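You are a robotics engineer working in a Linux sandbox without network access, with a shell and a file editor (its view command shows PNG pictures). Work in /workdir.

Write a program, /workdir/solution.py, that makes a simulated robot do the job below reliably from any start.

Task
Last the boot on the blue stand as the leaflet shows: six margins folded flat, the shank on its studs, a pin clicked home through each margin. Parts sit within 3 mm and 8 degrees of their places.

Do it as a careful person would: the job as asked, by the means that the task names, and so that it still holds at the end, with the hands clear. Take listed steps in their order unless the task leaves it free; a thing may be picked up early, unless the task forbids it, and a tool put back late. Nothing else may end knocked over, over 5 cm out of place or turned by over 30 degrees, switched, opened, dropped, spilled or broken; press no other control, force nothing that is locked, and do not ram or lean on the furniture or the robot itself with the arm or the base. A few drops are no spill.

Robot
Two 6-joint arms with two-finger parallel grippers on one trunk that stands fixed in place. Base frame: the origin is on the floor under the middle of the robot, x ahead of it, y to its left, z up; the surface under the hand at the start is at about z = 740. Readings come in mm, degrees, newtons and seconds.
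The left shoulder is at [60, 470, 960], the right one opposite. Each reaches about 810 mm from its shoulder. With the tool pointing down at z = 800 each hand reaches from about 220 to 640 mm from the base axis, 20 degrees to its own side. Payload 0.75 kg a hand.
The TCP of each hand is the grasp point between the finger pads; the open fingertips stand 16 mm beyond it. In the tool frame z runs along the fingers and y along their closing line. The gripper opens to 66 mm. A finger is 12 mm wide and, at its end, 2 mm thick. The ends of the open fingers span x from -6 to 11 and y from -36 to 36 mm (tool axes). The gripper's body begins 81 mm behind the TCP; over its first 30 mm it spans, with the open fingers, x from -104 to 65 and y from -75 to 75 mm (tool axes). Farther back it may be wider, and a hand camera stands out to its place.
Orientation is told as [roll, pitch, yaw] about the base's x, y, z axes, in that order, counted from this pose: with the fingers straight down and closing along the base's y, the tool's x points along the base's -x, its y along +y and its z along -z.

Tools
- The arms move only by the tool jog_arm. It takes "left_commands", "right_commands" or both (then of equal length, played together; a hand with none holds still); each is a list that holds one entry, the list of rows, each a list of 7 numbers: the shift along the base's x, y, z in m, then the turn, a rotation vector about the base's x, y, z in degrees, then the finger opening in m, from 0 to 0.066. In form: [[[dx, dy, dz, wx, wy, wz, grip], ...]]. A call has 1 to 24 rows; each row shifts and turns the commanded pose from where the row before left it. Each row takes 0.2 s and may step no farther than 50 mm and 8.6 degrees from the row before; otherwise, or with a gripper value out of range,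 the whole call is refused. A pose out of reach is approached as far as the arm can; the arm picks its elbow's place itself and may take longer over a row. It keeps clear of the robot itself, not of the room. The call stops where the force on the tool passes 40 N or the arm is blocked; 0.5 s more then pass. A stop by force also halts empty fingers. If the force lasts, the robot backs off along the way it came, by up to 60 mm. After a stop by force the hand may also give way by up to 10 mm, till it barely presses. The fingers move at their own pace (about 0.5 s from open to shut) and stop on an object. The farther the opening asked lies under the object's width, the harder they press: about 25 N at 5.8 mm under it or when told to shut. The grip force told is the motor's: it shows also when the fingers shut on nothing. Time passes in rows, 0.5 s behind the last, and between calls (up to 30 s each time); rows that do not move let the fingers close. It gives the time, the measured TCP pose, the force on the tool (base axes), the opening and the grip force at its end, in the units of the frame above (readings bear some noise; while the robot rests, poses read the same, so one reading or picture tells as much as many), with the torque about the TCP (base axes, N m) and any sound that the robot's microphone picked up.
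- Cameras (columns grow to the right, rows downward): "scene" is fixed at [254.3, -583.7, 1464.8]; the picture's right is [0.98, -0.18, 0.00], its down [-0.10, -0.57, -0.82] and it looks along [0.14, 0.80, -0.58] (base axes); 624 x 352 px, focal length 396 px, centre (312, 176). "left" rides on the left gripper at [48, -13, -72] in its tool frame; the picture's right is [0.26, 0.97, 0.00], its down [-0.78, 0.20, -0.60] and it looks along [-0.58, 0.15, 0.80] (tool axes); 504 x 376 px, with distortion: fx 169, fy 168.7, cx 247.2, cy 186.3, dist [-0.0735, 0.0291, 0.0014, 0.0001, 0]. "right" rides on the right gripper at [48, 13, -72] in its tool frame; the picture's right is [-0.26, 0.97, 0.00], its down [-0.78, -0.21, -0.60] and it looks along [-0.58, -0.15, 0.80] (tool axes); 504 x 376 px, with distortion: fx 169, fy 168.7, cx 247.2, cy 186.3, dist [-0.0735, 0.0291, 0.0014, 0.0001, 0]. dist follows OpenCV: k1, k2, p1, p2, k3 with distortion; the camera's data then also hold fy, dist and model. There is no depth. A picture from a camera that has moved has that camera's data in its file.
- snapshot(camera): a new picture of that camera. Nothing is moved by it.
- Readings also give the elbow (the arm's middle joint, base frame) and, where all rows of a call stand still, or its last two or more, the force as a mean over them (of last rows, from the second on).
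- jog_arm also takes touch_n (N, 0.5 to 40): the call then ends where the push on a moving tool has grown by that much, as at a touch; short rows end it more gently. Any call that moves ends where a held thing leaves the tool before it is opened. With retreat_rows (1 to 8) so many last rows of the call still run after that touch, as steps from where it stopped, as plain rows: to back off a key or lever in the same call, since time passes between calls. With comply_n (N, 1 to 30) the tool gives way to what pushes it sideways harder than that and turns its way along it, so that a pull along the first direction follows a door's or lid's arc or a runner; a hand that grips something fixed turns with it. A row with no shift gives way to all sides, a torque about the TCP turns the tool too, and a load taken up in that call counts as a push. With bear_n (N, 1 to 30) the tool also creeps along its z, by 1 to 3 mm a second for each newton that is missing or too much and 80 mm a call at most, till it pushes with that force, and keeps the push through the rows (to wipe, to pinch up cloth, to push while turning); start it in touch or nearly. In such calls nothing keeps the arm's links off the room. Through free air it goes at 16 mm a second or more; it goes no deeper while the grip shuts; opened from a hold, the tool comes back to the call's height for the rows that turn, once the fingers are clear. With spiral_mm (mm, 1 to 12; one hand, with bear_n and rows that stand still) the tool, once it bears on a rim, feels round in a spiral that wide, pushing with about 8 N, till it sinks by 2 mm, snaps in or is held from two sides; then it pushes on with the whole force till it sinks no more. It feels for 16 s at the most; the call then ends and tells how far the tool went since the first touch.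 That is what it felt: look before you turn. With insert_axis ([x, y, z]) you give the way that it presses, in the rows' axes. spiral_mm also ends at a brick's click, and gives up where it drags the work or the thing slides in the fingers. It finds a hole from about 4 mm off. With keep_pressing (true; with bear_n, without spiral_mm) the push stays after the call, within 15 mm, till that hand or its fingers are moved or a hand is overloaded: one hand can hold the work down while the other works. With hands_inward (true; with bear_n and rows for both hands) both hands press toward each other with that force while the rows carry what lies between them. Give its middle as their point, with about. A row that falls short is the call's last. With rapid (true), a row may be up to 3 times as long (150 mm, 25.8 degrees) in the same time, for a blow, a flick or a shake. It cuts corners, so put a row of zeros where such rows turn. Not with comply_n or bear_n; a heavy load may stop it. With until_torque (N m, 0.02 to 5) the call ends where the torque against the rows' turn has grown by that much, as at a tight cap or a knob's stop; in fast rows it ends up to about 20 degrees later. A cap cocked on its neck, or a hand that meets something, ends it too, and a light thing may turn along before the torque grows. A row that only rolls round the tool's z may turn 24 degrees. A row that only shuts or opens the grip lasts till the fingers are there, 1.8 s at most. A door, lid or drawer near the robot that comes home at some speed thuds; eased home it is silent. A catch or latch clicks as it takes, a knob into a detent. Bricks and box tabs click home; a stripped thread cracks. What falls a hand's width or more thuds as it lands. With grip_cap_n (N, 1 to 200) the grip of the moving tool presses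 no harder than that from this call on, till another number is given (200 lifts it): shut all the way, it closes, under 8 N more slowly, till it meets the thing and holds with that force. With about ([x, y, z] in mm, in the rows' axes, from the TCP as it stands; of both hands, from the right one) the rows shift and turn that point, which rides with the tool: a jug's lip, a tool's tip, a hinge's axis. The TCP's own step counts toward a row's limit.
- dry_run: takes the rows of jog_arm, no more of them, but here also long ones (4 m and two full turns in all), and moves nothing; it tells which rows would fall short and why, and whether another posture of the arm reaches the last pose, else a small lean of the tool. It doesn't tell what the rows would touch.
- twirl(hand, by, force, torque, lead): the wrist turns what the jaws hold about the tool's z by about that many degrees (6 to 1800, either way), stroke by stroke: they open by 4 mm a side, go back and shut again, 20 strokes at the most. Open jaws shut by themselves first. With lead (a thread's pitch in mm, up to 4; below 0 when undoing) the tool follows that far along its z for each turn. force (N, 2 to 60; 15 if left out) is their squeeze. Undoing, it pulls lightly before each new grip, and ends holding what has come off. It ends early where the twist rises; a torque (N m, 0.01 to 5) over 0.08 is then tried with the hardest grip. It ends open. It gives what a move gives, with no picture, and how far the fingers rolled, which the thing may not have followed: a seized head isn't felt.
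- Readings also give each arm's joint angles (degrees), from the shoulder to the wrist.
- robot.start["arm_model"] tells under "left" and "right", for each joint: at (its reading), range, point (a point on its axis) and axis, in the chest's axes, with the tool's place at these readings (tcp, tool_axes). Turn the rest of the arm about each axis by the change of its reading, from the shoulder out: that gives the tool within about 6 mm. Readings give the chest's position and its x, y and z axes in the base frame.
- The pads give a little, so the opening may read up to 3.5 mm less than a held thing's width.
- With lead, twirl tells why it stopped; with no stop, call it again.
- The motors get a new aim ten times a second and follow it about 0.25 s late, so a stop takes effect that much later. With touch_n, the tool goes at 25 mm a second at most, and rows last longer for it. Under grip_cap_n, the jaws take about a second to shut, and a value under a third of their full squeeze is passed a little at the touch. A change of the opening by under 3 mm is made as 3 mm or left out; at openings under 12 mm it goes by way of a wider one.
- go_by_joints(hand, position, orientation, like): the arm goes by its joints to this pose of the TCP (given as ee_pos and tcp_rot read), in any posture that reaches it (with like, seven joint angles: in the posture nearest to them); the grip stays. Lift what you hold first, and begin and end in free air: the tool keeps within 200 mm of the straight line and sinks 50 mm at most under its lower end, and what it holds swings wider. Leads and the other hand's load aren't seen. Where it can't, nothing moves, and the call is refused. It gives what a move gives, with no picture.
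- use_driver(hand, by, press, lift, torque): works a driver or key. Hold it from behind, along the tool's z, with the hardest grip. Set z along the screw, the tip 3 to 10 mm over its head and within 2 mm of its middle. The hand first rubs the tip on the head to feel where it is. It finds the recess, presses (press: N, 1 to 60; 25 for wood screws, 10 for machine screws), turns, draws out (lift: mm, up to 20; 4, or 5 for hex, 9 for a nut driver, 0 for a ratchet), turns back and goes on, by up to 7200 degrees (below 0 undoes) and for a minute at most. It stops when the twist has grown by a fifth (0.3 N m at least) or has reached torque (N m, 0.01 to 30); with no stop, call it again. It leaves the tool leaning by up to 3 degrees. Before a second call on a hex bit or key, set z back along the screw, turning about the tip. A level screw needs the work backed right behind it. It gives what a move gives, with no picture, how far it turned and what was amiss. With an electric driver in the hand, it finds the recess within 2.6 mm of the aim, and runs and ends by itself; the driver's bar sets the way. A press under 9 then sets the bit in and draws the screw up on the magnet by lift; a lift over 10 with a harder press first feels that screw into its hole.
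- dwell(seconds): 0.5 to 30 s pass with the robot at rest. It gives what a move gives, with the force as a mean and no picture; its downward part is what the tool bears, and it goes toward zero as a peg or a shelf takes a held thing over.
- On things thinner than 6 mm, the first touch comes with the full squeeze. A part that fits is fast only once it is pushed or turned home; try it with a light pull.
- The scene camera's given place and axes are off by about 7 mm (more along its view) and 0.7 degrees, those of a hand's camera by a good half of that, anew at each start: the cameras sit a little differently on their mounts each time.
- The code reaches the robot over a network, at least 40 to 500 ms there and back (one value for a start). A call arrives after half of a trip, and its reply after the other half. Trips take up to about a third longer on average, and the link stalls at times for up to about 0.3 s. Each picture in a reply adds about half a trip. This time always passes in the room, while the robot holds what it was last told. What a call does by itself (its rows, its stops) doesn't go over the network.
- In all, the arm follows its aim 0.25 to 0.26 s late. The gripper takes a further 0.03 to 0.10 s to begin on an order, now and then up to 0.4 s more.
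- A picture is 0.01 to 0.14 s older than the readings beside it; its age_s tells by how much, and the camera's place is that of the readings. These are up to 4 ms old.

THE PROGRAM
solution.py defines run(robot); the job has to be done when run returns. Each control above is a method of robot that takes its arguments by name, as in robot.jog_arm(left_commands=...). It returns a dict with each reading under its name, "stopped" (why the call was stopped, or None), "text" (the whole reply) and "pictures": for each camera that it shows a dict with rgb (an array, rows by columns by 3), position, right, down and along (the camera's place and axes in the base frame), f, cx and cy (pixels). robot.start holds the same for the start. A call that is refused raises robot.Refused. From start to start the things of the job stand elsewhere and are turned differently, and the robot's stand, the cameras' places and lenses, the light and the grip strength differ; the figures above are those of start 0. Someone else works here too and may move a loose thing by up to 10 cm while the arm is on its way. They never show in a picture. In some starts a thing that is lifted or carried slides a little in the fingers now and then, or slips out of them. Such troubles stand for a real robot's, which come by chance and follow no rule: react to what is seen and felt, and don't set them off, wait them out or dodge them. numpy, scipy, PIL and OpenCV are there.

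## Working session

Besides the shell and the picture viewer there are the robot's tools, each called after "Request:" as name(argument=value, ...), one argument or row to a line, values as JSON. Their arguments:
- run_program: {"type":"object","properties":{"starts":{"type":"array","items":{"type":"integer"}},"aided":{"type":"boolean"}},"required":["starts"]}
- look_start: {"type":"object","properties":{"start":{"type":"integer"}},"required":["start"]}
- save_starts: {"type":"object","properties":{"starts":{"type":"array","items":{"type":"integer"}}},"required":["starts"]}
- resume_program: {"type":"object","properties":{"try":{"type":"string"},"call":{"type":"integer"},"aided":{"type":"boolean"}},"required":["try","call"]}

Start 0 reads:
clock: 0.0
left_ee_pos: [303.3, 289.1, 1114.5]
left_tcp_rot: [0.3, 0.4, -0.1]
left_wrist_force: [0.6, -0.3, -0.5]
left_wrist_torque: [-0.02, 0.02, 0.0]
left_gripper_width: 66.1
left_gripper_force: 0.0
left_joint angles: [36.7, -9.6, 0.0, 90.3, 0.0, 99.8, 36.5]
left_elbow: [67.0, 464.9, 1265.9]
right_ee_pos: [287.8, -36.1, 1075.9]
right_tcp_rot: [-0.7, 0.3, 0.0]
right_wrist_force: [0.8, 1.0, -0.2]
right_wrist_torque: [0.0, 0.0, -0.03]
right_gripper_width: 66.1
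right_gripper_force: 0.1
right_joint angles: [62.3, 31.3, 0.0, 41.2, 0.0, 108.3, 62.2]
right_elbow: [156.0, -287.2, 1185.0]
chest position: [-0.1, 0.1, 960.0]
chest axes: [[1.0, -0.0004, 0.0], [0.0004, 1.0, 0.0], [0.0, 0.0, 1.0]]
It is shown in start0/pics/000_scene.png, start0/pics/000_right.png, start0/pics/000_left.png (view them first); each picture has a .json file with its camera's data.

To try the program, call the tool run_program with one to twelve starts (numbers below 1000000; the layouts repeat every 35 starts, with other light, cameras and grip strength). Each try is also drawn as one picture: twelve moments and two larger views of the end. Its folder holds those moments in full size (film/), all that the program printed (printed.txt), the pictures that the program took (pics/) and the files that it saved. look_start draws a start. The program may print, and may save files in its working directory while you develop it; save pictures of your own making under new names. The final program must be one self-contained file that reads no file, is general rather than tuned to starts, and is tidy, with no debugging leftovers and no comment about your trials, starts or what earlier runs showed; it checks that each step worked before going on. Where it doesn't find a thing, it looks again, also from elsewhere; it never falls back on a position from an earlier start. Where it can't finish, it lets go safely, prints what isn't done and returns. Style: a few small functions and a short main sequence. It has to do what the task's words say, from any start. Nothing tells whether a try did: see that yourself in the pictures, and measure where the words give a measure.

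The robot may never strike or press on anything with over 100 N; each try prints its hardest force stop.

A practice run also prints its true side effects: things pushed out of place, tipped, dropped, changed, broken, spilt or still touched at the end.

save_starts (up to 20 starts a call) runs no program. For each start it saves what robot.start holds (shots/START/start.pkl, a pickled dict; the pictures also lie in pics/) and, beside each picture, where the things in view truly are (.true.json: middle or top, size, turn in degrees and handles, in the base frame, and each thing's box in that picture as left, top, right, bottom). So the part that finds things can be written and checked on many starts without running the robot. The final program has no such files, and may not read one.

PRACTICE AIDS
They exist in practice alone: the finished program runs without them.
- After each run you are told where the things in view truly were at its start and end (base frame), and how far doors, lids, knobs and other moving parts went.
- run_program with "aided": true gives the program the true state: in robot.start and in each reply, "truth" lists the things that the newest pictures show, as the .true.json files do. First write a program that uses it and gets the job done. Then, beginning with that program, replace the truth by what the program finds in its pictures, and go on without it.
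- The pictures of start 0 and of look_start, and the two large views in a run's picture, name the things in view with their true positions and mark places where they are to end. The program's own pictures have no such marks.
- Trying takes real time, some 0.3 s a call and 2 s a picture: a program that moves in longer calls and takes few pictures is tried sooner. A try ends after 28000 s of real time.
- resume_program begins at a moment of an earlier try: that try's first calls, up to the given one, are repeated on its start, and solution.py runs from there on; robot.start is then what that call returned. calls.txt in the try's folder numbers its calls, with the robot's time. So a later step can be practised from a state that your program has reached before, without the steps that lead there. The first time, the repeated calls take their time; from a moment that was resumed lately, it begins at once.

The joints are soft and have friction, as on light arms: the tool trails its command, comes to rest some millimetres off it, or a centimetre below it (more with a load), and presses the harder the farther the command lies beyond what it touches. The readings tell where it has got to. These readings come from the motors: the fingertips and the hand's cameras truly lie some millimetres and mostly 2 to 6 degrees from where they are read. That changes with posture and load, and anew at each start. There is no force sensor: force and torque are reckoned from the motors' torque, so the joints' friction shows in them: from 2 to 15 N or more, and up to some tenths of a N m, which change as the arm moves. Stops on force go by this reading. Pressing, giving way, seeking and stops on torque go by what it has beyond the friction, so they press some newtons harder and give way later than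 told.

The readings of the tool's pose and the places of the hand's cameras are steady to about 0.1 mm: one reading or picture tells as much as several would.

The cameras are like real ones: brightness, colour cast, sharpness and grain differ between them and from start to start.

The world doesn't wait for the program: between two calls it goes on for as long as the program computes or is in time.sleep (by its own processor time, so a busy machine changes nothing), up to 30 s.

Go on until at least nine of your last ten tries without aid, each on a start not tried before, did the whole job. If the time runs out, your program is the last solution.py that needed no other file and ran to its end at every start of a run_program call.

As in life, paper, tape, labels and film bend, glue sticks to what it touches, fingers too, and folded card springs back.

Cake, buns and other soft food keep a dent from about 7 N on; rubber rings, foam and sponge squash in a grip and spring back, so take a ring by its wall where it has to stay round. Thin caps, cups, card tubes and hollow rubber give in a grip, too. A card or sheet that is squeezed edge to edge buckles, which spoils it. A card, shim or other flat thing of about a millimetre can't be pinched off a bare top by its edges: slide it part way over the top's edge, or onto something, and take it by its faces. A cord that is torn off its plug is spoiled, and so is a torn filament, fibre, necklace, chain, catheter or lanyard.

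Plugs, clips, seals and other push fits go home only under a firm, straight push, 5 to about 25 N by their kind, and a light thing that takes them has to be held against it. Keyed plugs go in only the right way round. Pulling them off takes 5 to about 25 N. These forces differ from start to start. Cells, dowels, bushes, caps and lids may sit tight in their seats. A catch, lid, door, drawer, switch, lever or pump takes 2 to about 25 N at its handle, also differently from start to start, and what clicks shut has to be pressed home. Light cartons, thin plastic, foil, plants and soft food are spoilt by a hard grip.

```bash
cd /workdir; ls -laR . | head -50; cat start0/pics/*.json; nproc; free -g; python3 -V
```

```text
.:
total 16
drwxr-xr-x  4 agent agent 4096 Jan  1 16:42 .
drwxr-xr-x 22 root  root  4096 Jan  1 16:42 ..
drwxr-xr-x  2 agent agent 4096 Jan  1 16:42 pics
drwxr-xr-x  3 agent agent 4096 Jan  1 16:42 start0

./pics:
total 8
drwxr-xr-x 2 agent agent 4096 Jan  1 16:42 .
drwxr-xr-x 4 agent agent 4096 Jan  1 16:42 ..

./start0:
total 12
drwxr-xr-x 3 agent agent 4096 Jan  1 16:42 .
drwxr-xr-x 4 agent agent 4096 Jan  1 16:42 ..
drwxr-xr-x 2 agent agent 4096 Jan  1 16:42 pics

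./start0/pics:
total 820
drwxr-xr-x 2 agent agent   4096 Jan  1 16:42 .
drwxr-xr-x 3 agent agent   4096 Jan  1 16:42 ..
-rw-r--r-- 1 agent agent    273 Jan  1  1970 000_left.json
-rw-r--r-- 1 agent agent 245273 Jan  1  1970 000_left.png
-rw-r--r-- 1 agent agent    276 Jan  1  1970 000_right.json
-rw-r--r-- 1 agent agent 259837 Jan  1  1970 000_right.png
-rw-r--r-- 1 agent agent    196 Jan  1  1970 000_scene.json
-rw-r--r-- 1 agent agent 311018 Jan  1  1970 000_scene.png
{"position": [254.2, 276.3, 1186.9], "right": [-0.2563, 0.9666, 0.0075], "down": [0.7789, 0.2019, 0.5938], "along": [0.5724, 0.158, -0.8046], "f": 169.0, "cx": 247.2, "cy": 186.3, "fy": 168.7, "dist": [-0.0735, 0.0291, 0.0014, 0.0001, 0], "model": "radial", "age_s": 0.014}{"position": [239.4, -21.8, 1148.8], "right": [0.2534, 0.9673, -0.0126], "down": [0.7792, -0.1964, 0.5953], "along": [0.5733, -0.1606, -0.8035], "f": 169.0, "cx": 247.2, "cy": 186.3, "fy": 168.7, "dist": [-0.0735, 0.0291, 0.0014, 0.0001, 0], "model": "radial", "age_s": 0.048}{"position": [254.3, -583.7, 1464.8], "right": [0.9842, -0.177, 0.0], "down": [-0.1025, -0.5702, -0.8151], "along": [0.1443, 0.8022, -0.5794], "f": 395.8, "cx": 312.0, "cy": 176.0, "age_s": 0.045}2
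               total        used        free      shared  buff/cache   available
Mem:               3           0           3           0           0           3
Swap:              0           0           0
Python 3.13.15
```

View /workdir/start0/pics/000_scene.png

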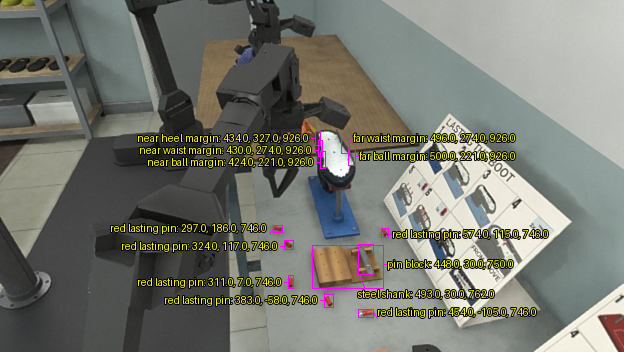

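View /workdir/start0/pics/000_right.png

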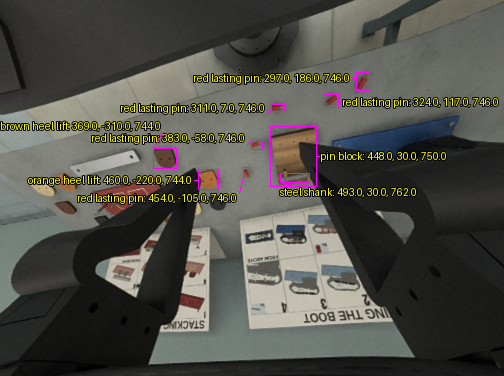

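View /workdir/start0/pics/000_left.png

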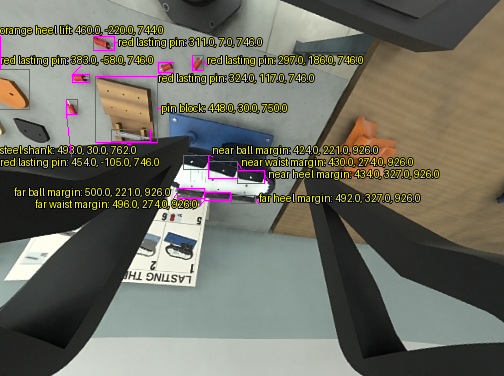

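Request:
save_starts(
  starts=[0,1,2,3,4,5,6,7,8,9,10,11,12,13,14,15,16,17,18,19],
)

```text
shots/0: start.pkl, pics/000_scene.true.json, pics/000_right.true.json, pics/000_left.true.json
shots/1: start.pkl, pics/000_scene.true.json, pics/000_right.true.json, pics/000_left.true.json
shots/2: start.pkl, pics/000_scene.true.json, pics/000_right.true.json, pics/000_left.true.json
shots/3: start.pkl, pics/000_scene.true.json, pics/000_right.true.json, pics/000_left.true.json
shots/4: start.pkl, pics/000_scene.true.json, pics/000_right.true.json, pics/000_left.true.json
shots/5: start.pkl, pics/000_scene.true.json, pics/000_right.true.json, pics/000_left.true.json
shots/6: start.pkl, pics/000_scene.true.json, pics/000_right.true.json, pics/000_left.true.json
shots/7: start.pkl, pics/000_scene.true.json, pics/000_right.true.json, pics/000_left.true.json
shots/8: start.pkl, pics/000_scene.true.json, pics/000_right.true.json, pics/000_left.true.json
shots/9: start.pkl, pics/000_scene.true.json, pics/000_right.true.json, pics/000_left.true.json
shots/10: start.pkl, pics/000_scene.true.json, pics/000_right.true.json, pics/000_left.true.json
shots/11: start.pkl, pics/000_scene.true.json, pics/000_right.true.json, pics/000_left.true.json
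shots/12: start.pkl, pics/000_scene.true.json, pics/000_right.true.json, pics/000_left.true.json
shots/13: start.pkl, pics/000_scene.true.json, pics/000_right.true.json, pics/000_left.true.json
shots/14: start.pkl, pics/000_scene.true.json, pics/000_right.true.json, pics/000_left.true.json
shots/15: start.pkl, pics/000_scene.true.json, pics/000_right.true.json, pics/000_left.true.json
shots/16: start.pkl, pics/000_scene.true.json, pics/000_right.true.json, pics/000_left.true.json
shots/17: start.pkl, pics/000_scene.true.json, pics/000_right.true.json, pics/000_left.true.json
shots/18: start.pkl, pics/000_scene.true.json, pics/000_right.true.json, pics/000_left.true.json
shots/19: start.pkl, pics/000_scene.true.json, pics/000_right.true.json, pics/000_left.true.json
```

Request:
look_start(
  start=1,
)

```text
clock: 0.0
left_ee_pos: [314.0, 164.4, 1077.1]
left_tcp_rot: [0.5, 0.4, -0.1]
left_wrist_force: [0.5, 0.2, 0.6]
left_wrist_torque: [0.01, 0.04, -0.01]
left_gripper_width: 66.0
left_gripper_force: 0.0
left_joint angles: [50.3, 8.1, 0.0, 76.5, 0.0, 96.1, 50.2]
left_elbow: [124.8, 392.1, 1248.9]
right_ee_pos: [285.7, -48.6, 1075.6]
right_tcp_rot: [-0.7, 0.4, 0.1]
right_wrist_force: [-0.2, 1.2, 0.5]
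right_wrist_torque: [0.01, 0.02, -0.02]
right_gripper_width: 66.0
right_gripper_force: 0.0
right_joint angles: [61.8, 27.3, 0.0, 48.0, 0.0, 105.5, 61.7]
right_elbow: [149.9, -302.0, 1199.0]
chest position: [-0.1, -0.0, 959.9]
chest axes: [[1.0, 0.0, 0.0], [0.0, 1.0, 0.0], [0.0, 0.0, 1.0]]
pictures: runs/002_start1/pics/000_scene.png, runs/002_start1/pics/000_right.png, runs/002_start1/pics/000_left.png
```

```bash
cd /workdir; ls -R shots/0 runs; for f in shots/0/pics/*.true.json; do echo $f; cat $f; echo; done; python3 -c "
import pickle
d=pickle.load(open('shots/0/start.pkl','rb'))
for k,v in d.items():
    if k=='pictures':
        for c,p in v.items(): print(c,{a:(b if a!='rgb' else b.shape) for a,b in p.items()})
    else: print(k,repr(v))
"
```

```text
runs:
002_start1

runs/002_start1:
pics

runs/002_start1/pics:
000_left.json
000_left.png
000_right.json
000_right.png
000_scene.json
000_scene.png

shots/0:
pics
start.pkl

shots/0/pics:
000_left.json
000_left.png
000_left.true.json
000_right.json
000_right.png
000_right.true.json
000_scene.json
000_scene.png
000_scene.true.json
shots/0/pics/000_left.true.json
{"time_s": 0.0, "things": [{"name": "steel shank", "centre": [493.0, 30.0, 762.0], "size": [96.0, 13.0, 5.0], "yaw": -90.0, "tilt": 0, "foot_top_z": [760.0, 765.0], "box": [111, 129, 150, 141]}, {"name": "red lasting pin", "centre": [311.0, 7.0, 746.0], "size": [12.0, 12.0, 32.0], "yaw": 82.0, "tilt": 90, "foot_top_z": [740.0, 752.0], "box": [93, 36, 114, 50]}, {"name": "red lasting pin", "centre": [574.0, 115.0, 746.0], "size": [12.0, 12.0, 32.0], "yaw": -91.0, "tilt": 90, "foot_top_z": [740.0, 752.0]}, {"name": "red lasting pin", "centre": [383.0, -58.0, 746.0], "size": [12.0, 12.0, 32.0], "yaw": 104.0, "tilt": 90, "foot_top_z": [740.0, 752.0], "box": [72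, 74, 89, 82]}, {"name": "red lasting pin", "centre": [324.0, 117.0, 746.0], "size": [12.0, 12.0, 32.0], "yaw": -60.0, "tilt": 90, "foot_top_z": [740.0, 752.0], "box": [158, 62, 173, 72]}, {"name": "red lasting pin", "centre": [454.0, -105.0, 746.0], "size": [12.0, 12.0, 32.0], "yaw": -177.0, "tilt": 90, "foot_top_z": [740.0, 752.0], "box": [66, 99, 77, 114]}, {"name": "red lasting pin", "centre": [297.0, 186.0, 746.0], "size": [12.0, 12.0, 32.0], "yaw": 150.0, "tilt": 90, "foot_top_z": [740.0, 752.0], "box": [192, 55, 203, 70]}, {"name": "near waist margin", "centre": [430.0, 274.0, 926.0], "handles": [[431.0, 274.0, 931.0]], "moves": "turns", "axis": [-0.14, -0.99, 0.0], "pivot": [431.0, 301.0, 918.0], "now": 75.9, "shut_open": [0.0, 80.0], "box": [208, 161, 237, 178]}, {"name": "near heel margin", "centre": [434.0, 327.0, 926.0], "handles": [[435.0, 327.0, 931.0]], "moves": "turns", "axis": [-0.01, -1.0, 0.0], "pivot": [432.0, 353.0, 918.0], "now": 77.1, "shut_open": [0.0, 80.0], "box": [237, 170, 264, 183]}, {"name": "near ball margin", "centre": [424.0, 221.0, 926.0], "handles": [[426.0, 221.0, 931.0]], "moves": "turns", "axis": [-0.06, -1.0, 0.0], "pivot": [424.0, 248.0, 918.0], "now": 77.9, "shut_open": [0.0, 80.0], "box": [183, 155, 208, 169]}, {"name": "far waist margin", "centre": [496.0, 274.0, 926.0], "handles": [[494.0, 274.0, 931.0]], "moves": "turns", "axis": [-0.13, 0.99, 0.0], "pivot": [495.0, 301.0, 918.0], "now": 74.1, "shut_open": [0.0, 80.0], "box": [204, 192, 230, 200]}, {"name": "far heel margin", "centre": [492.0, 327.0, 926.0], "handles": [[491.0, 327.0, 931.0]], "moves": "turns", "axis": [-0.01, 1.0, 0.0], "pivot": [494.0, 353.0, 918.0], "now": 74.5, "shut_open": [0.0, 80.0], "box": [231, 195, 255, 203]}, {"name": "far ball margin", "centre": [500.0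, 221.0, 926.0], "handles": [[499.0, 221.0, 931.0]], "moves": "turns", "axis": [0.0, 1.0, 0.0], "pivot": [502.0, 248.0, 918.0], "now": 76.6, "shut_open": [0.0, 80.0], "box": [177, 188, 204, 198]}, {"name": "pin block", "centre": [448.0, 30.0, 750.0], "size": [104.0, 150.0, 20.0], "yaw": -90.0, "tilt": 0, "foot_top_z": [740.0, 760.0], "box": [95, 76, 157, 142]}, {"name": "orange heel lift", "centre": [460.0, -220.0, 744.0], "size": [57.0, 57.0, 8.0], "yaw": -88.0, "tilt": 0, "foot_top_z": [740.0, 748.0], "box": [-35, 69, 29, 109]}, {"name": "brown heel lift", "centre": [369.0, -310.0, 744.0], "size": [54.0, 56.0, 8.0], "yaw": -100.0, "tilt": 0, "foot_top_z": [740.0, 748.0]}]}
shots/0/pics/000_right.true.json
{"time_s": 0.0, "things": [{"name": "steel shank", "centre": [493.0, 30.0, 762.0], "size": [96.0, 13.0, 5.0], "yaw": -90.0, "tilt": 0, "foot_top_z": [760.0, 765.0], "box": [280, 173, 309, 182]}, {"name": "red lasting pin", "centre": [311.0, 7.0, 746.0], "size": [12.0, 12.0, 32.0], "yaw": 82.0, "tilt": 90, "foot_top_z": [740.0, 752.0], "box": [271, 104, 284, 111]}, {"name": "red lasting pin", "centre": [574.0, 115.0, 746.0], "size": [12.0, 12.0, 32.0], "yaw": -91.0, "tilt": 90, "foot_top_z": [740.0, 752.0]}, {"name": "red lasting pin", "centre": [383.0, -58.0, 746.0], "size": [12.0, 12.0, 32.0], "yaw": 104.0, "tilt": 90, "foot_top_z": [740.0, 752.0], "box": [251, 141, 262, 149]}, {"name": "red lasting pin", "centre": [324.0, 117.0, 746.0], "size": [12.0, 12.0, 32.0], "yaw": -60.0, "tilt": 90, "foot_top_z": [740.0, 752.0], "box": [323, 94, 338, 107]}, {"name": "red lasting pin", "centre": [454.0, -105.0, 746.0], "size": [12.0, 12.0, 32.0], "yaw": -177.0, "tilt": 90, "foot_top_z": [740.0, 752.0], "box": [243, 167, 249, 177]}, {"name": "red lasting pin", "centre": [297.0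, 186.0, 746.0], "size": [12.0, 12.0, 32.0], "yaw": 150.0, "tilt": 90, "foot_top_z": [740.0, 752.0], "box": [356, 72, 369, 90]}, {"name": "near waist margin", "centre": [430.0, 274.0, 926.0], "handles": [[431.0, 274.0, 931.0]], "moves": "turns", "axis": [-0.14, -0.99, 0.0], "pivot": [431.0, 301.0, 918.0], "now": 75.9, "shut_open": [0.0, 80.0]}, {"name": "near heel margin", "centre": [434.0, 327.0, 926.0], "handles": [[435.0, 327.0, 931.0]], "moves": "turns", "axis": [-0.01, -1.0, 0.0], "pivot": [432.0, 353.0, 918.0], "now": 77.1, "shut_open": [0.0, 80.0]}, {"name": "near ball margin", "centre": [424.0, 221.0, 926.0], "handles": [[426.0, 221.0, 931.0]], "moves": "turns", "axis": [-0.06, -1.0, 0.0], "pivot": [424.0, 248.0, 918.0], "now": 77.9, "shut_open": [0.0, 80.0]}, {"name": "far waist margin", "centre": [496.0, 274.0, 926.0], "handles": [[494.0, 274.0, 931.0]], "moves": "turns", "axis": [-0.13, 0.99, 0.0], "pivot": [495.0, 301.0, 918.0], "now": 74.1, "shut_open": [0.0, 80.0]}, {"name": "far heel margin", "centre": [492.0, 327.0, 926.0], "handles": [[491.0, 327.0, 931.0]], "moves": "turns", "axis": [-0.01, 1.0, 0.0], "pivot": [494.0, 353.0, 918.0], "now": 74.5, "shut_open": [0.0, 80.0]}, {"name": "far ball margin", "centre": [500.0, 221.0, 926.0], "handles": [[499.0, 221.0, 931.0]], "moves": "turns", "axis": [0.0, 1.0, 0.0], "pivot": [502.0, 248.0, 918.0], "now": 76.6, "shut_open": [0.0, 80.0]}, {"name": "pin block", "centre": [448.0, 30.0, 750.0], "size": [104.0, 150.0, 20.0], "yaw": -90.0, "tilt": 0, "foot_top_z": [740.0, 760.0], "box": [270, 126, 316, 186]}, {"name": "orange heel lift", "centre": [460.0, -220.0, 744.0], "size": [57.0, 57.0, 8.0], "yaw": -88.0, "tilt": 0, "foot_top_z": [740.0, 748.0], "box": [198, 169, 218, 189]}, {"name": "brown heel lift", "centre":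 [369.0, -310.0, 744.0], "size": [54.0, 56.0, 8.0], "yaw": -100.0, "tilt": 0, "foot_top_z": [740.0, 748.0], "box": [153, 148, 176, 168]}]}
shots/0/pics/000_scene.true.json
{"time_s": 0.0, "things": [{"name": "steel shank", "centre": [493.0, 30.0, 762.0], "size": [96.0, 13.0, 5.0], "yaw": -90.0, "tilt": 0, "foot_top_z": [760.0, 765.0], "box": [358, 244, 373, 274]}, {"name": "red lasting pin", "centre": [311.0, 7.0, 746.0], "size": [12.0, 12.0, 32.0], "yaw": 82.0, "tilt": 90, "foot_top_z": [740.0, 752.0], "box": [288, 275, 293, 288]}, {"name": "red lasting pin", "centre": [574.0, 115.0, 746.0], "size": [12.0, 12.0, 32.0], "yaw": -91.0, "tilt": 90, "foot_top_z": [740.0, 752.0], "box": [381, 228, 388, 237]}, {"name": "red lasting pin", "centre": [383.0, -58.0, 746.0], "size": [12.0, 12.0, 32.0], "yaw": 104.0, "tilt": 90, "foot_top_z": [740.0, 752.0], "box": [324, 294, 333, 307]}, {"name": "red lasting pin", "centre": [324.0, 117.0, 746.0], "size": [12.0, 12.0, 32.0], "yaw": -60.0, "tilt": 90, "foot_top_z": [740.0, 752.0], "box": [284, 240, 293, 249]}, {"name": "red lasting pin", "centre": [454.0, -105.0, 746.0], "size": [12.0, 12.0, 32.0], "yaw": -177.0, "tilt": 90, "foot_top_z": [740.0, 752.0], "box": [358, 309, 373, 317]}, {"name": "red lasting pin", "centre": [297.0, 186.0, 746.0], "size": [12.0, 12.0, 32.0], "yaw": 150.0, "tilt": 90, "foot_top_z": [740.0, 752.0], "box": [273, 225, 282, 232]}, {"name": "near waist margin", "centre": [430.0, 274.0, 926.0], "handles": [[431.0, 274.0, 931.0]], "moves": "turns", "axis": [-0.14, -0.99, 0.0], "pivot": [431.0, 301.0, 918.0], "now": 75.9, "shut_open": [0.0, 80.0], "box": [318, 140, 322, 156]}, {"name": "near heel margin", "centre": [434.0, 327.0, 926.0], "handles": [[435.0, 327.0, 931.0]], "moves": "turns", "axis": [-0.01, -1.0,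 0.0], "pivot": [432.0, 353.0, 918.0], "now": 77.1, "shut_open": [0.0, 80.0], "box": [315, 131, 320, 145]}, {"name": "near ball margin", "centre": [424.0, 221.0, 926.0], "handles": [[426.0, 221.0, 931.0]], "moves": "turns", "axis": [-0.06, -1.0, 0.0], "pivot": [424.0, 248.0, 918.0], "now": 77.9, "shut_open": [0.0, 80.0], "box": [320, 151, 325, 168]}, {"name": "far waist margin", "centre": [496.0, 274.0, 926.0], "handles": [[494.0, 274.0, 931.0]], "moves": "turns", "axis": [-0.13, 0.99, 0.0], "pivot": [495.0, 301.0, 918.0], "now": 74.1, "shut_open": [0.0, 80.0], "box": [341, 139, 349, 153]}, {"name": "far heel margin", "centre": [492.0, 327.0, 926.0], "handles": [[491.0, 327.0, 931.0]], "moves": "turns", "axis": [-0.01, 1.0, 0.0], "pivot": [494.0, 353.0, 918.0], "now": 74.5, "shut_open": [0.0, 80.0]}, {"name": "far ball margin", "centre": [500.0, 221.0, 926.0], "handles": [[499.0, 221.0, 931.0]], "moves": "turns", "axis": [0.0, 1.0, 0.0], "pivot": [502.0, 248.0, 918.0], "now": 76.6, "shut_open": [0.0, 80.0], "box": [348, 149, 355, 165]}, {"name": "pin block", "centre": [448.0, 30.0, 750.0], "size": [104.0, 150.0, 20.0], "yaw": -90.0, "tilt": 0, "foot_top_z": [740.0, 760.0], "box": [312, 245, 383, 288]}, {"name": "orange heel lift", "centre": [460.0, -220.0, 744.0], "size": [57.0, 57.0, 8.0], "yaw": -88.0, "tilt": 0, "foot_top_z": [740.0, 748.0]}, {"name": "brown heel lift", "centre": [369.0, -310.0, 744.0], "size": [54.0, 56.0, 8.0], "yaw": -100.0, "tilt": 0, "foot_top_z": [740.0, 748.0]}]}
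stopped None
text 'clock: 0.0\nleft_ee_pos: [303.3, 289.1, 1114.5]\nleft_tcp_rot: [0.3, 0.4, -0.1]\nleft_wrist_force: [0.6, -0.3, -0.5]\nleft_wrist_torque: [-0.02, 0.02, 0.0]\nleft_gripper_width: 66.1\nleft_gripper_force: 0.0\nleft_joint angles: [36.7, -9.6, 0.0, 90.3, 0.0, 99.8, 36.5]\nleft_elbow: [67.0, 464.9, 1265.9]\nright_ee_pos: [287.8, -36.1, 1075.9]\nright_tcp_rot: [-0.7, 0.3, 0.0]\nright_wrist_force: [0.8, 1.0, -0.2]\nright_wrist_torque: [0.0, 0.0, -0.03]\nright_gripper_width: 66.1\nright_gripper_force: 0.1\nright_joint angles: [62.3, 31.3, 0.0, 41.2, 0.0, 108.3, 62.2]\nright_elbow: [156.0, -287.2, 1185.0]\nchest position: [-0.1, 0.1, 960.0]\nchest axes: [[1.0, -0.0004, 0.0], [0.0004, 1.0, 0.0], [0.0, 0.0, 1.0]]'
clock 0.0
left_ee_pos [303.3, 289.1, 1114.5]
left_tcp_rot [0.3, 0.4, -0.1]
left_wrist_force [0.6, -0.3, -0.5]
left_wrist_torque [-0.02, 0.02, 0.0]
left_gripper_width 66.1
left_gripper_force 0.0
left_joint angles [36.7, -9.6, 0.0, 90.3, 0.0, 99.8, 36.5]
left_elbow [67.0, 464.9, 1265.9]
right_ee_pos [287.8, -36.1, 1075.9]
right_tcp_rot [-0.7, 0.3, 0.0]
right_wrist_force [0.8, 1.0, -0.2]
right_wrist_torque [0.0, 0.0, -0.03]
right_gripper_width 66.1
right_gripper_force 0.1
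right_joint angles [62.3, 31.3, 0.0, 41.2, 0.0, 108.3, 62.2]
right_elbow [156.0, -287.2, 1185.0]
chest position [-0.1, 0.1, 960.0]
chest axes [[1.0, -0.0004, 0.0], [0.0004, 1.0, 0.0], [0.0, 0.0, 1.0]]
scene {'position': array([ 254.3, -583.7, 1464.8]), 'right': array([ 0.9842, -0.177 ,  0.    ]), 'down': array([-0.1025, -0.5702, -0.8151]), 'along': array([ 0.1443,  0.8022, -0.5794]), 'f': 395.8, 'cx': 312.0, 'cy': 176.0, 'age_s': 0.045, 'rgb': (352, 624, 3)}
right {'position': array([ 239.4,  -21.8, 1148.8]), 'right': array([ 0.2534,  0.9673, -0.0126]), 'down': array([ 0.7792, -0.1964,  0.5953]), 'along': array([ 0.5733, -0.1606, -0.8035]), 'f': 169.0, 'cx': 247.2, 'cy': 186.3, 'fy': 168.7, 'dist': array([-0.0735,  0.0291,  0.0014,  0.0001,  0.    ]), 'model': 'radial', 'age_s': 0.048, 'rgb': (376, 504, 3)}
left {'position': array([ 254.2,  276.3, 1186.9]), 'right': array([-0.2563,  0.9666,  0.0075]), 'down': array([0.7789, 0.2019, 0.5938]), 'along': array([ 0.5724,  0.158 , -0.8046]), 'f': 169.0, 'cx': 247.2, 'cy': 186.3, 'fy': 168.7, 'dist': array([-0.0735,  0.0291,  0.0014,  0.0001,  0.    ]), 'model': 'radial', 'age_s': 0.014, 'rgb': (376, 504, 3)}
arm_model {'left': {'at': [36.67, -9.62, 0.0, 90.33, -0.04, 99.82, 36.52], 'range': [[-175.0, 175.0], [-104.0, 70.0], [0.0, 0.0], [2.0, 178.0], [-175.0, 175.0], [-105.0, 126.0], [-175.0, 175.0]], 'point': [[60.0, 470.0, -48.0], [60.0, 470.0, 0.0], [60.0, 470.0, 0.0], [66.9, 464.9, 305.7], [225.2, 347.0, 338.0], [304.4, 288.1, 354.2], [303.6, 288.7, 249.4]], 'axis': [[0.0, 0.0, -1.0], [0.5972, 0.8021, 0.0], [0.0, 0.0, 0.0], [0.5972, 0.8021, 0.0], [-0.7916, 0.5893, -0.1615], [0.5971, 0.8022, 0.0008], [0.0069, -0.0061, 1.0]], 'slides': [False, False, False, False, False, False, False], 'tcp': [303.1, 289.3, 154.4], 'tool_axes':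 [[-1.0, 0.0016, 0.0061], [0.0017, 1.0, 0.0061], [-0.0061, 0.0061, -1.0]]}, 'right': {'at': [62.3, 31.33, 0.0, 41.16, 0.01, 108.29, 62.22], 'range': [[-175.0, 175.0], [-104.0, 70.0], [0.0, 0.0], [2.0, 178.0], [-175.0, 175.0], [-105.0, 126.0], [-175.0, 175.0]], 'point': [[60.0, -470.0, -48.1], [60.0, -470.0, 0.0], [60.0, -470.0, 0.0], [156.1, -286.9, 225.3], [244.8, -118.0, 285.5], [289.1, -33.6, 315.6], [288.5, -34.8, 210.9]], 'axis': [[0.0, 0.0, 1.0], [-0.8854, 0.4648, 0.0], [0.0, 0.0, 0.0], [-0.8854, 0.4648, 0.0], [0.4433, 0.8444, 0.3009], [-0.8854, 0.4648, 0.0002], [-0.0065, -0.0118, -0.9999]], 'slides': [False, False, False, False, False, False, False], 'tcp': [287.9, -35.9, 115.9], 'tool_axes': [[-1.0, -0.0006, 0.0057], [-0.0006, 0.9999, -0.0118], [-0.0057, -0.0118, -0.9999]]}}
```

View /workdir/runs/002_start1/pics/000_scene.png

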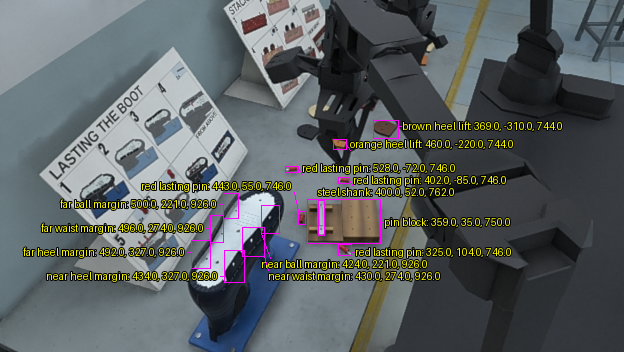

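Request:
save_starts(
  starts=[20,21,22,23,24,25,26,27,28,29,30,31,32,33,34,35,36,37,38,39],
)

```text
shots/20: start.pkl, pics/000_scene.true.json, pics/000_right.true.json, pics/000_left.true.json
shots/21: start.pkl, pics/000_scene.true.json, pics/000_right.true.json, pics/000_left.true.json
shots/22: start.pkl, pics/000_scene.true.json, pics/000_right.true.json, pics/000_left.true.json
shots/23: start.pkl, pics/000_scene.true.json, pics/000_right.true.json, pics/000_left.true.json
shots/24: start.pkl, pics/000_scene.true.json, pics/000_right.true.json, pics/000_left.true.json
shots/25: start.pkl, pics/000_scene.true.json, pics/000_right.true.json, pics/000_left.true.json
shots/26: start.pkl, pics/000_scene.true.json, pics/000_right.true.json, pics/000_left.true.json
shots/27: start.pkl, pics/000_scene.true.json, pics/000_right.true.json, pics/000_left.true.json
shots/28: start.pkl, pics/000_scene.true.json, pics/000_right.true.json, pics/000_left.true.json
shots/29: start.pkl, pics/000_scene.true.json, pics/000_right.true.json, pics/000_left.true.json
shots/30: start.pkl, pics/000_scene.true.json, pics/000_right.true.json, pics/000_left.true.json
shots/31: start.pkl, pics/000_scene.true.json, pics/000_right.true.json, pics/000_left.true.json
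shots/32: start.pkl, pics/000_scene.true.json, pics/000_right.true.json, pics/000_left.true.json
shots/33: start.pkl, pics/000_scene.true.json, pics/000_right.true.json, pics/000_left.true.json
shots/34: start.pkl, pics/000_scene.true.json, pics/000_right.true.json, pics/000_left.true.json
shots/35: start.pkl, pics/000_scene.true.json, pics/000_right.true.json, pics/000_left.true.json
shots/36: start.pkl, pics/000_scene.true.json, pics/000_right.true.json, pics/000_left.true.json
shots/37: start.pkl, pics/000_scene.true.json, pics/000_right.true.json, pics/000_left.true.json
shots/38: start.pkl, pics/000_scene.true.json, pics/000_right.true.json, pics/000_left.true.json
shots/39: start.pkl, pics/000_scene.true.json, pics/000_right.true.json, pics/000_left.true.json
```

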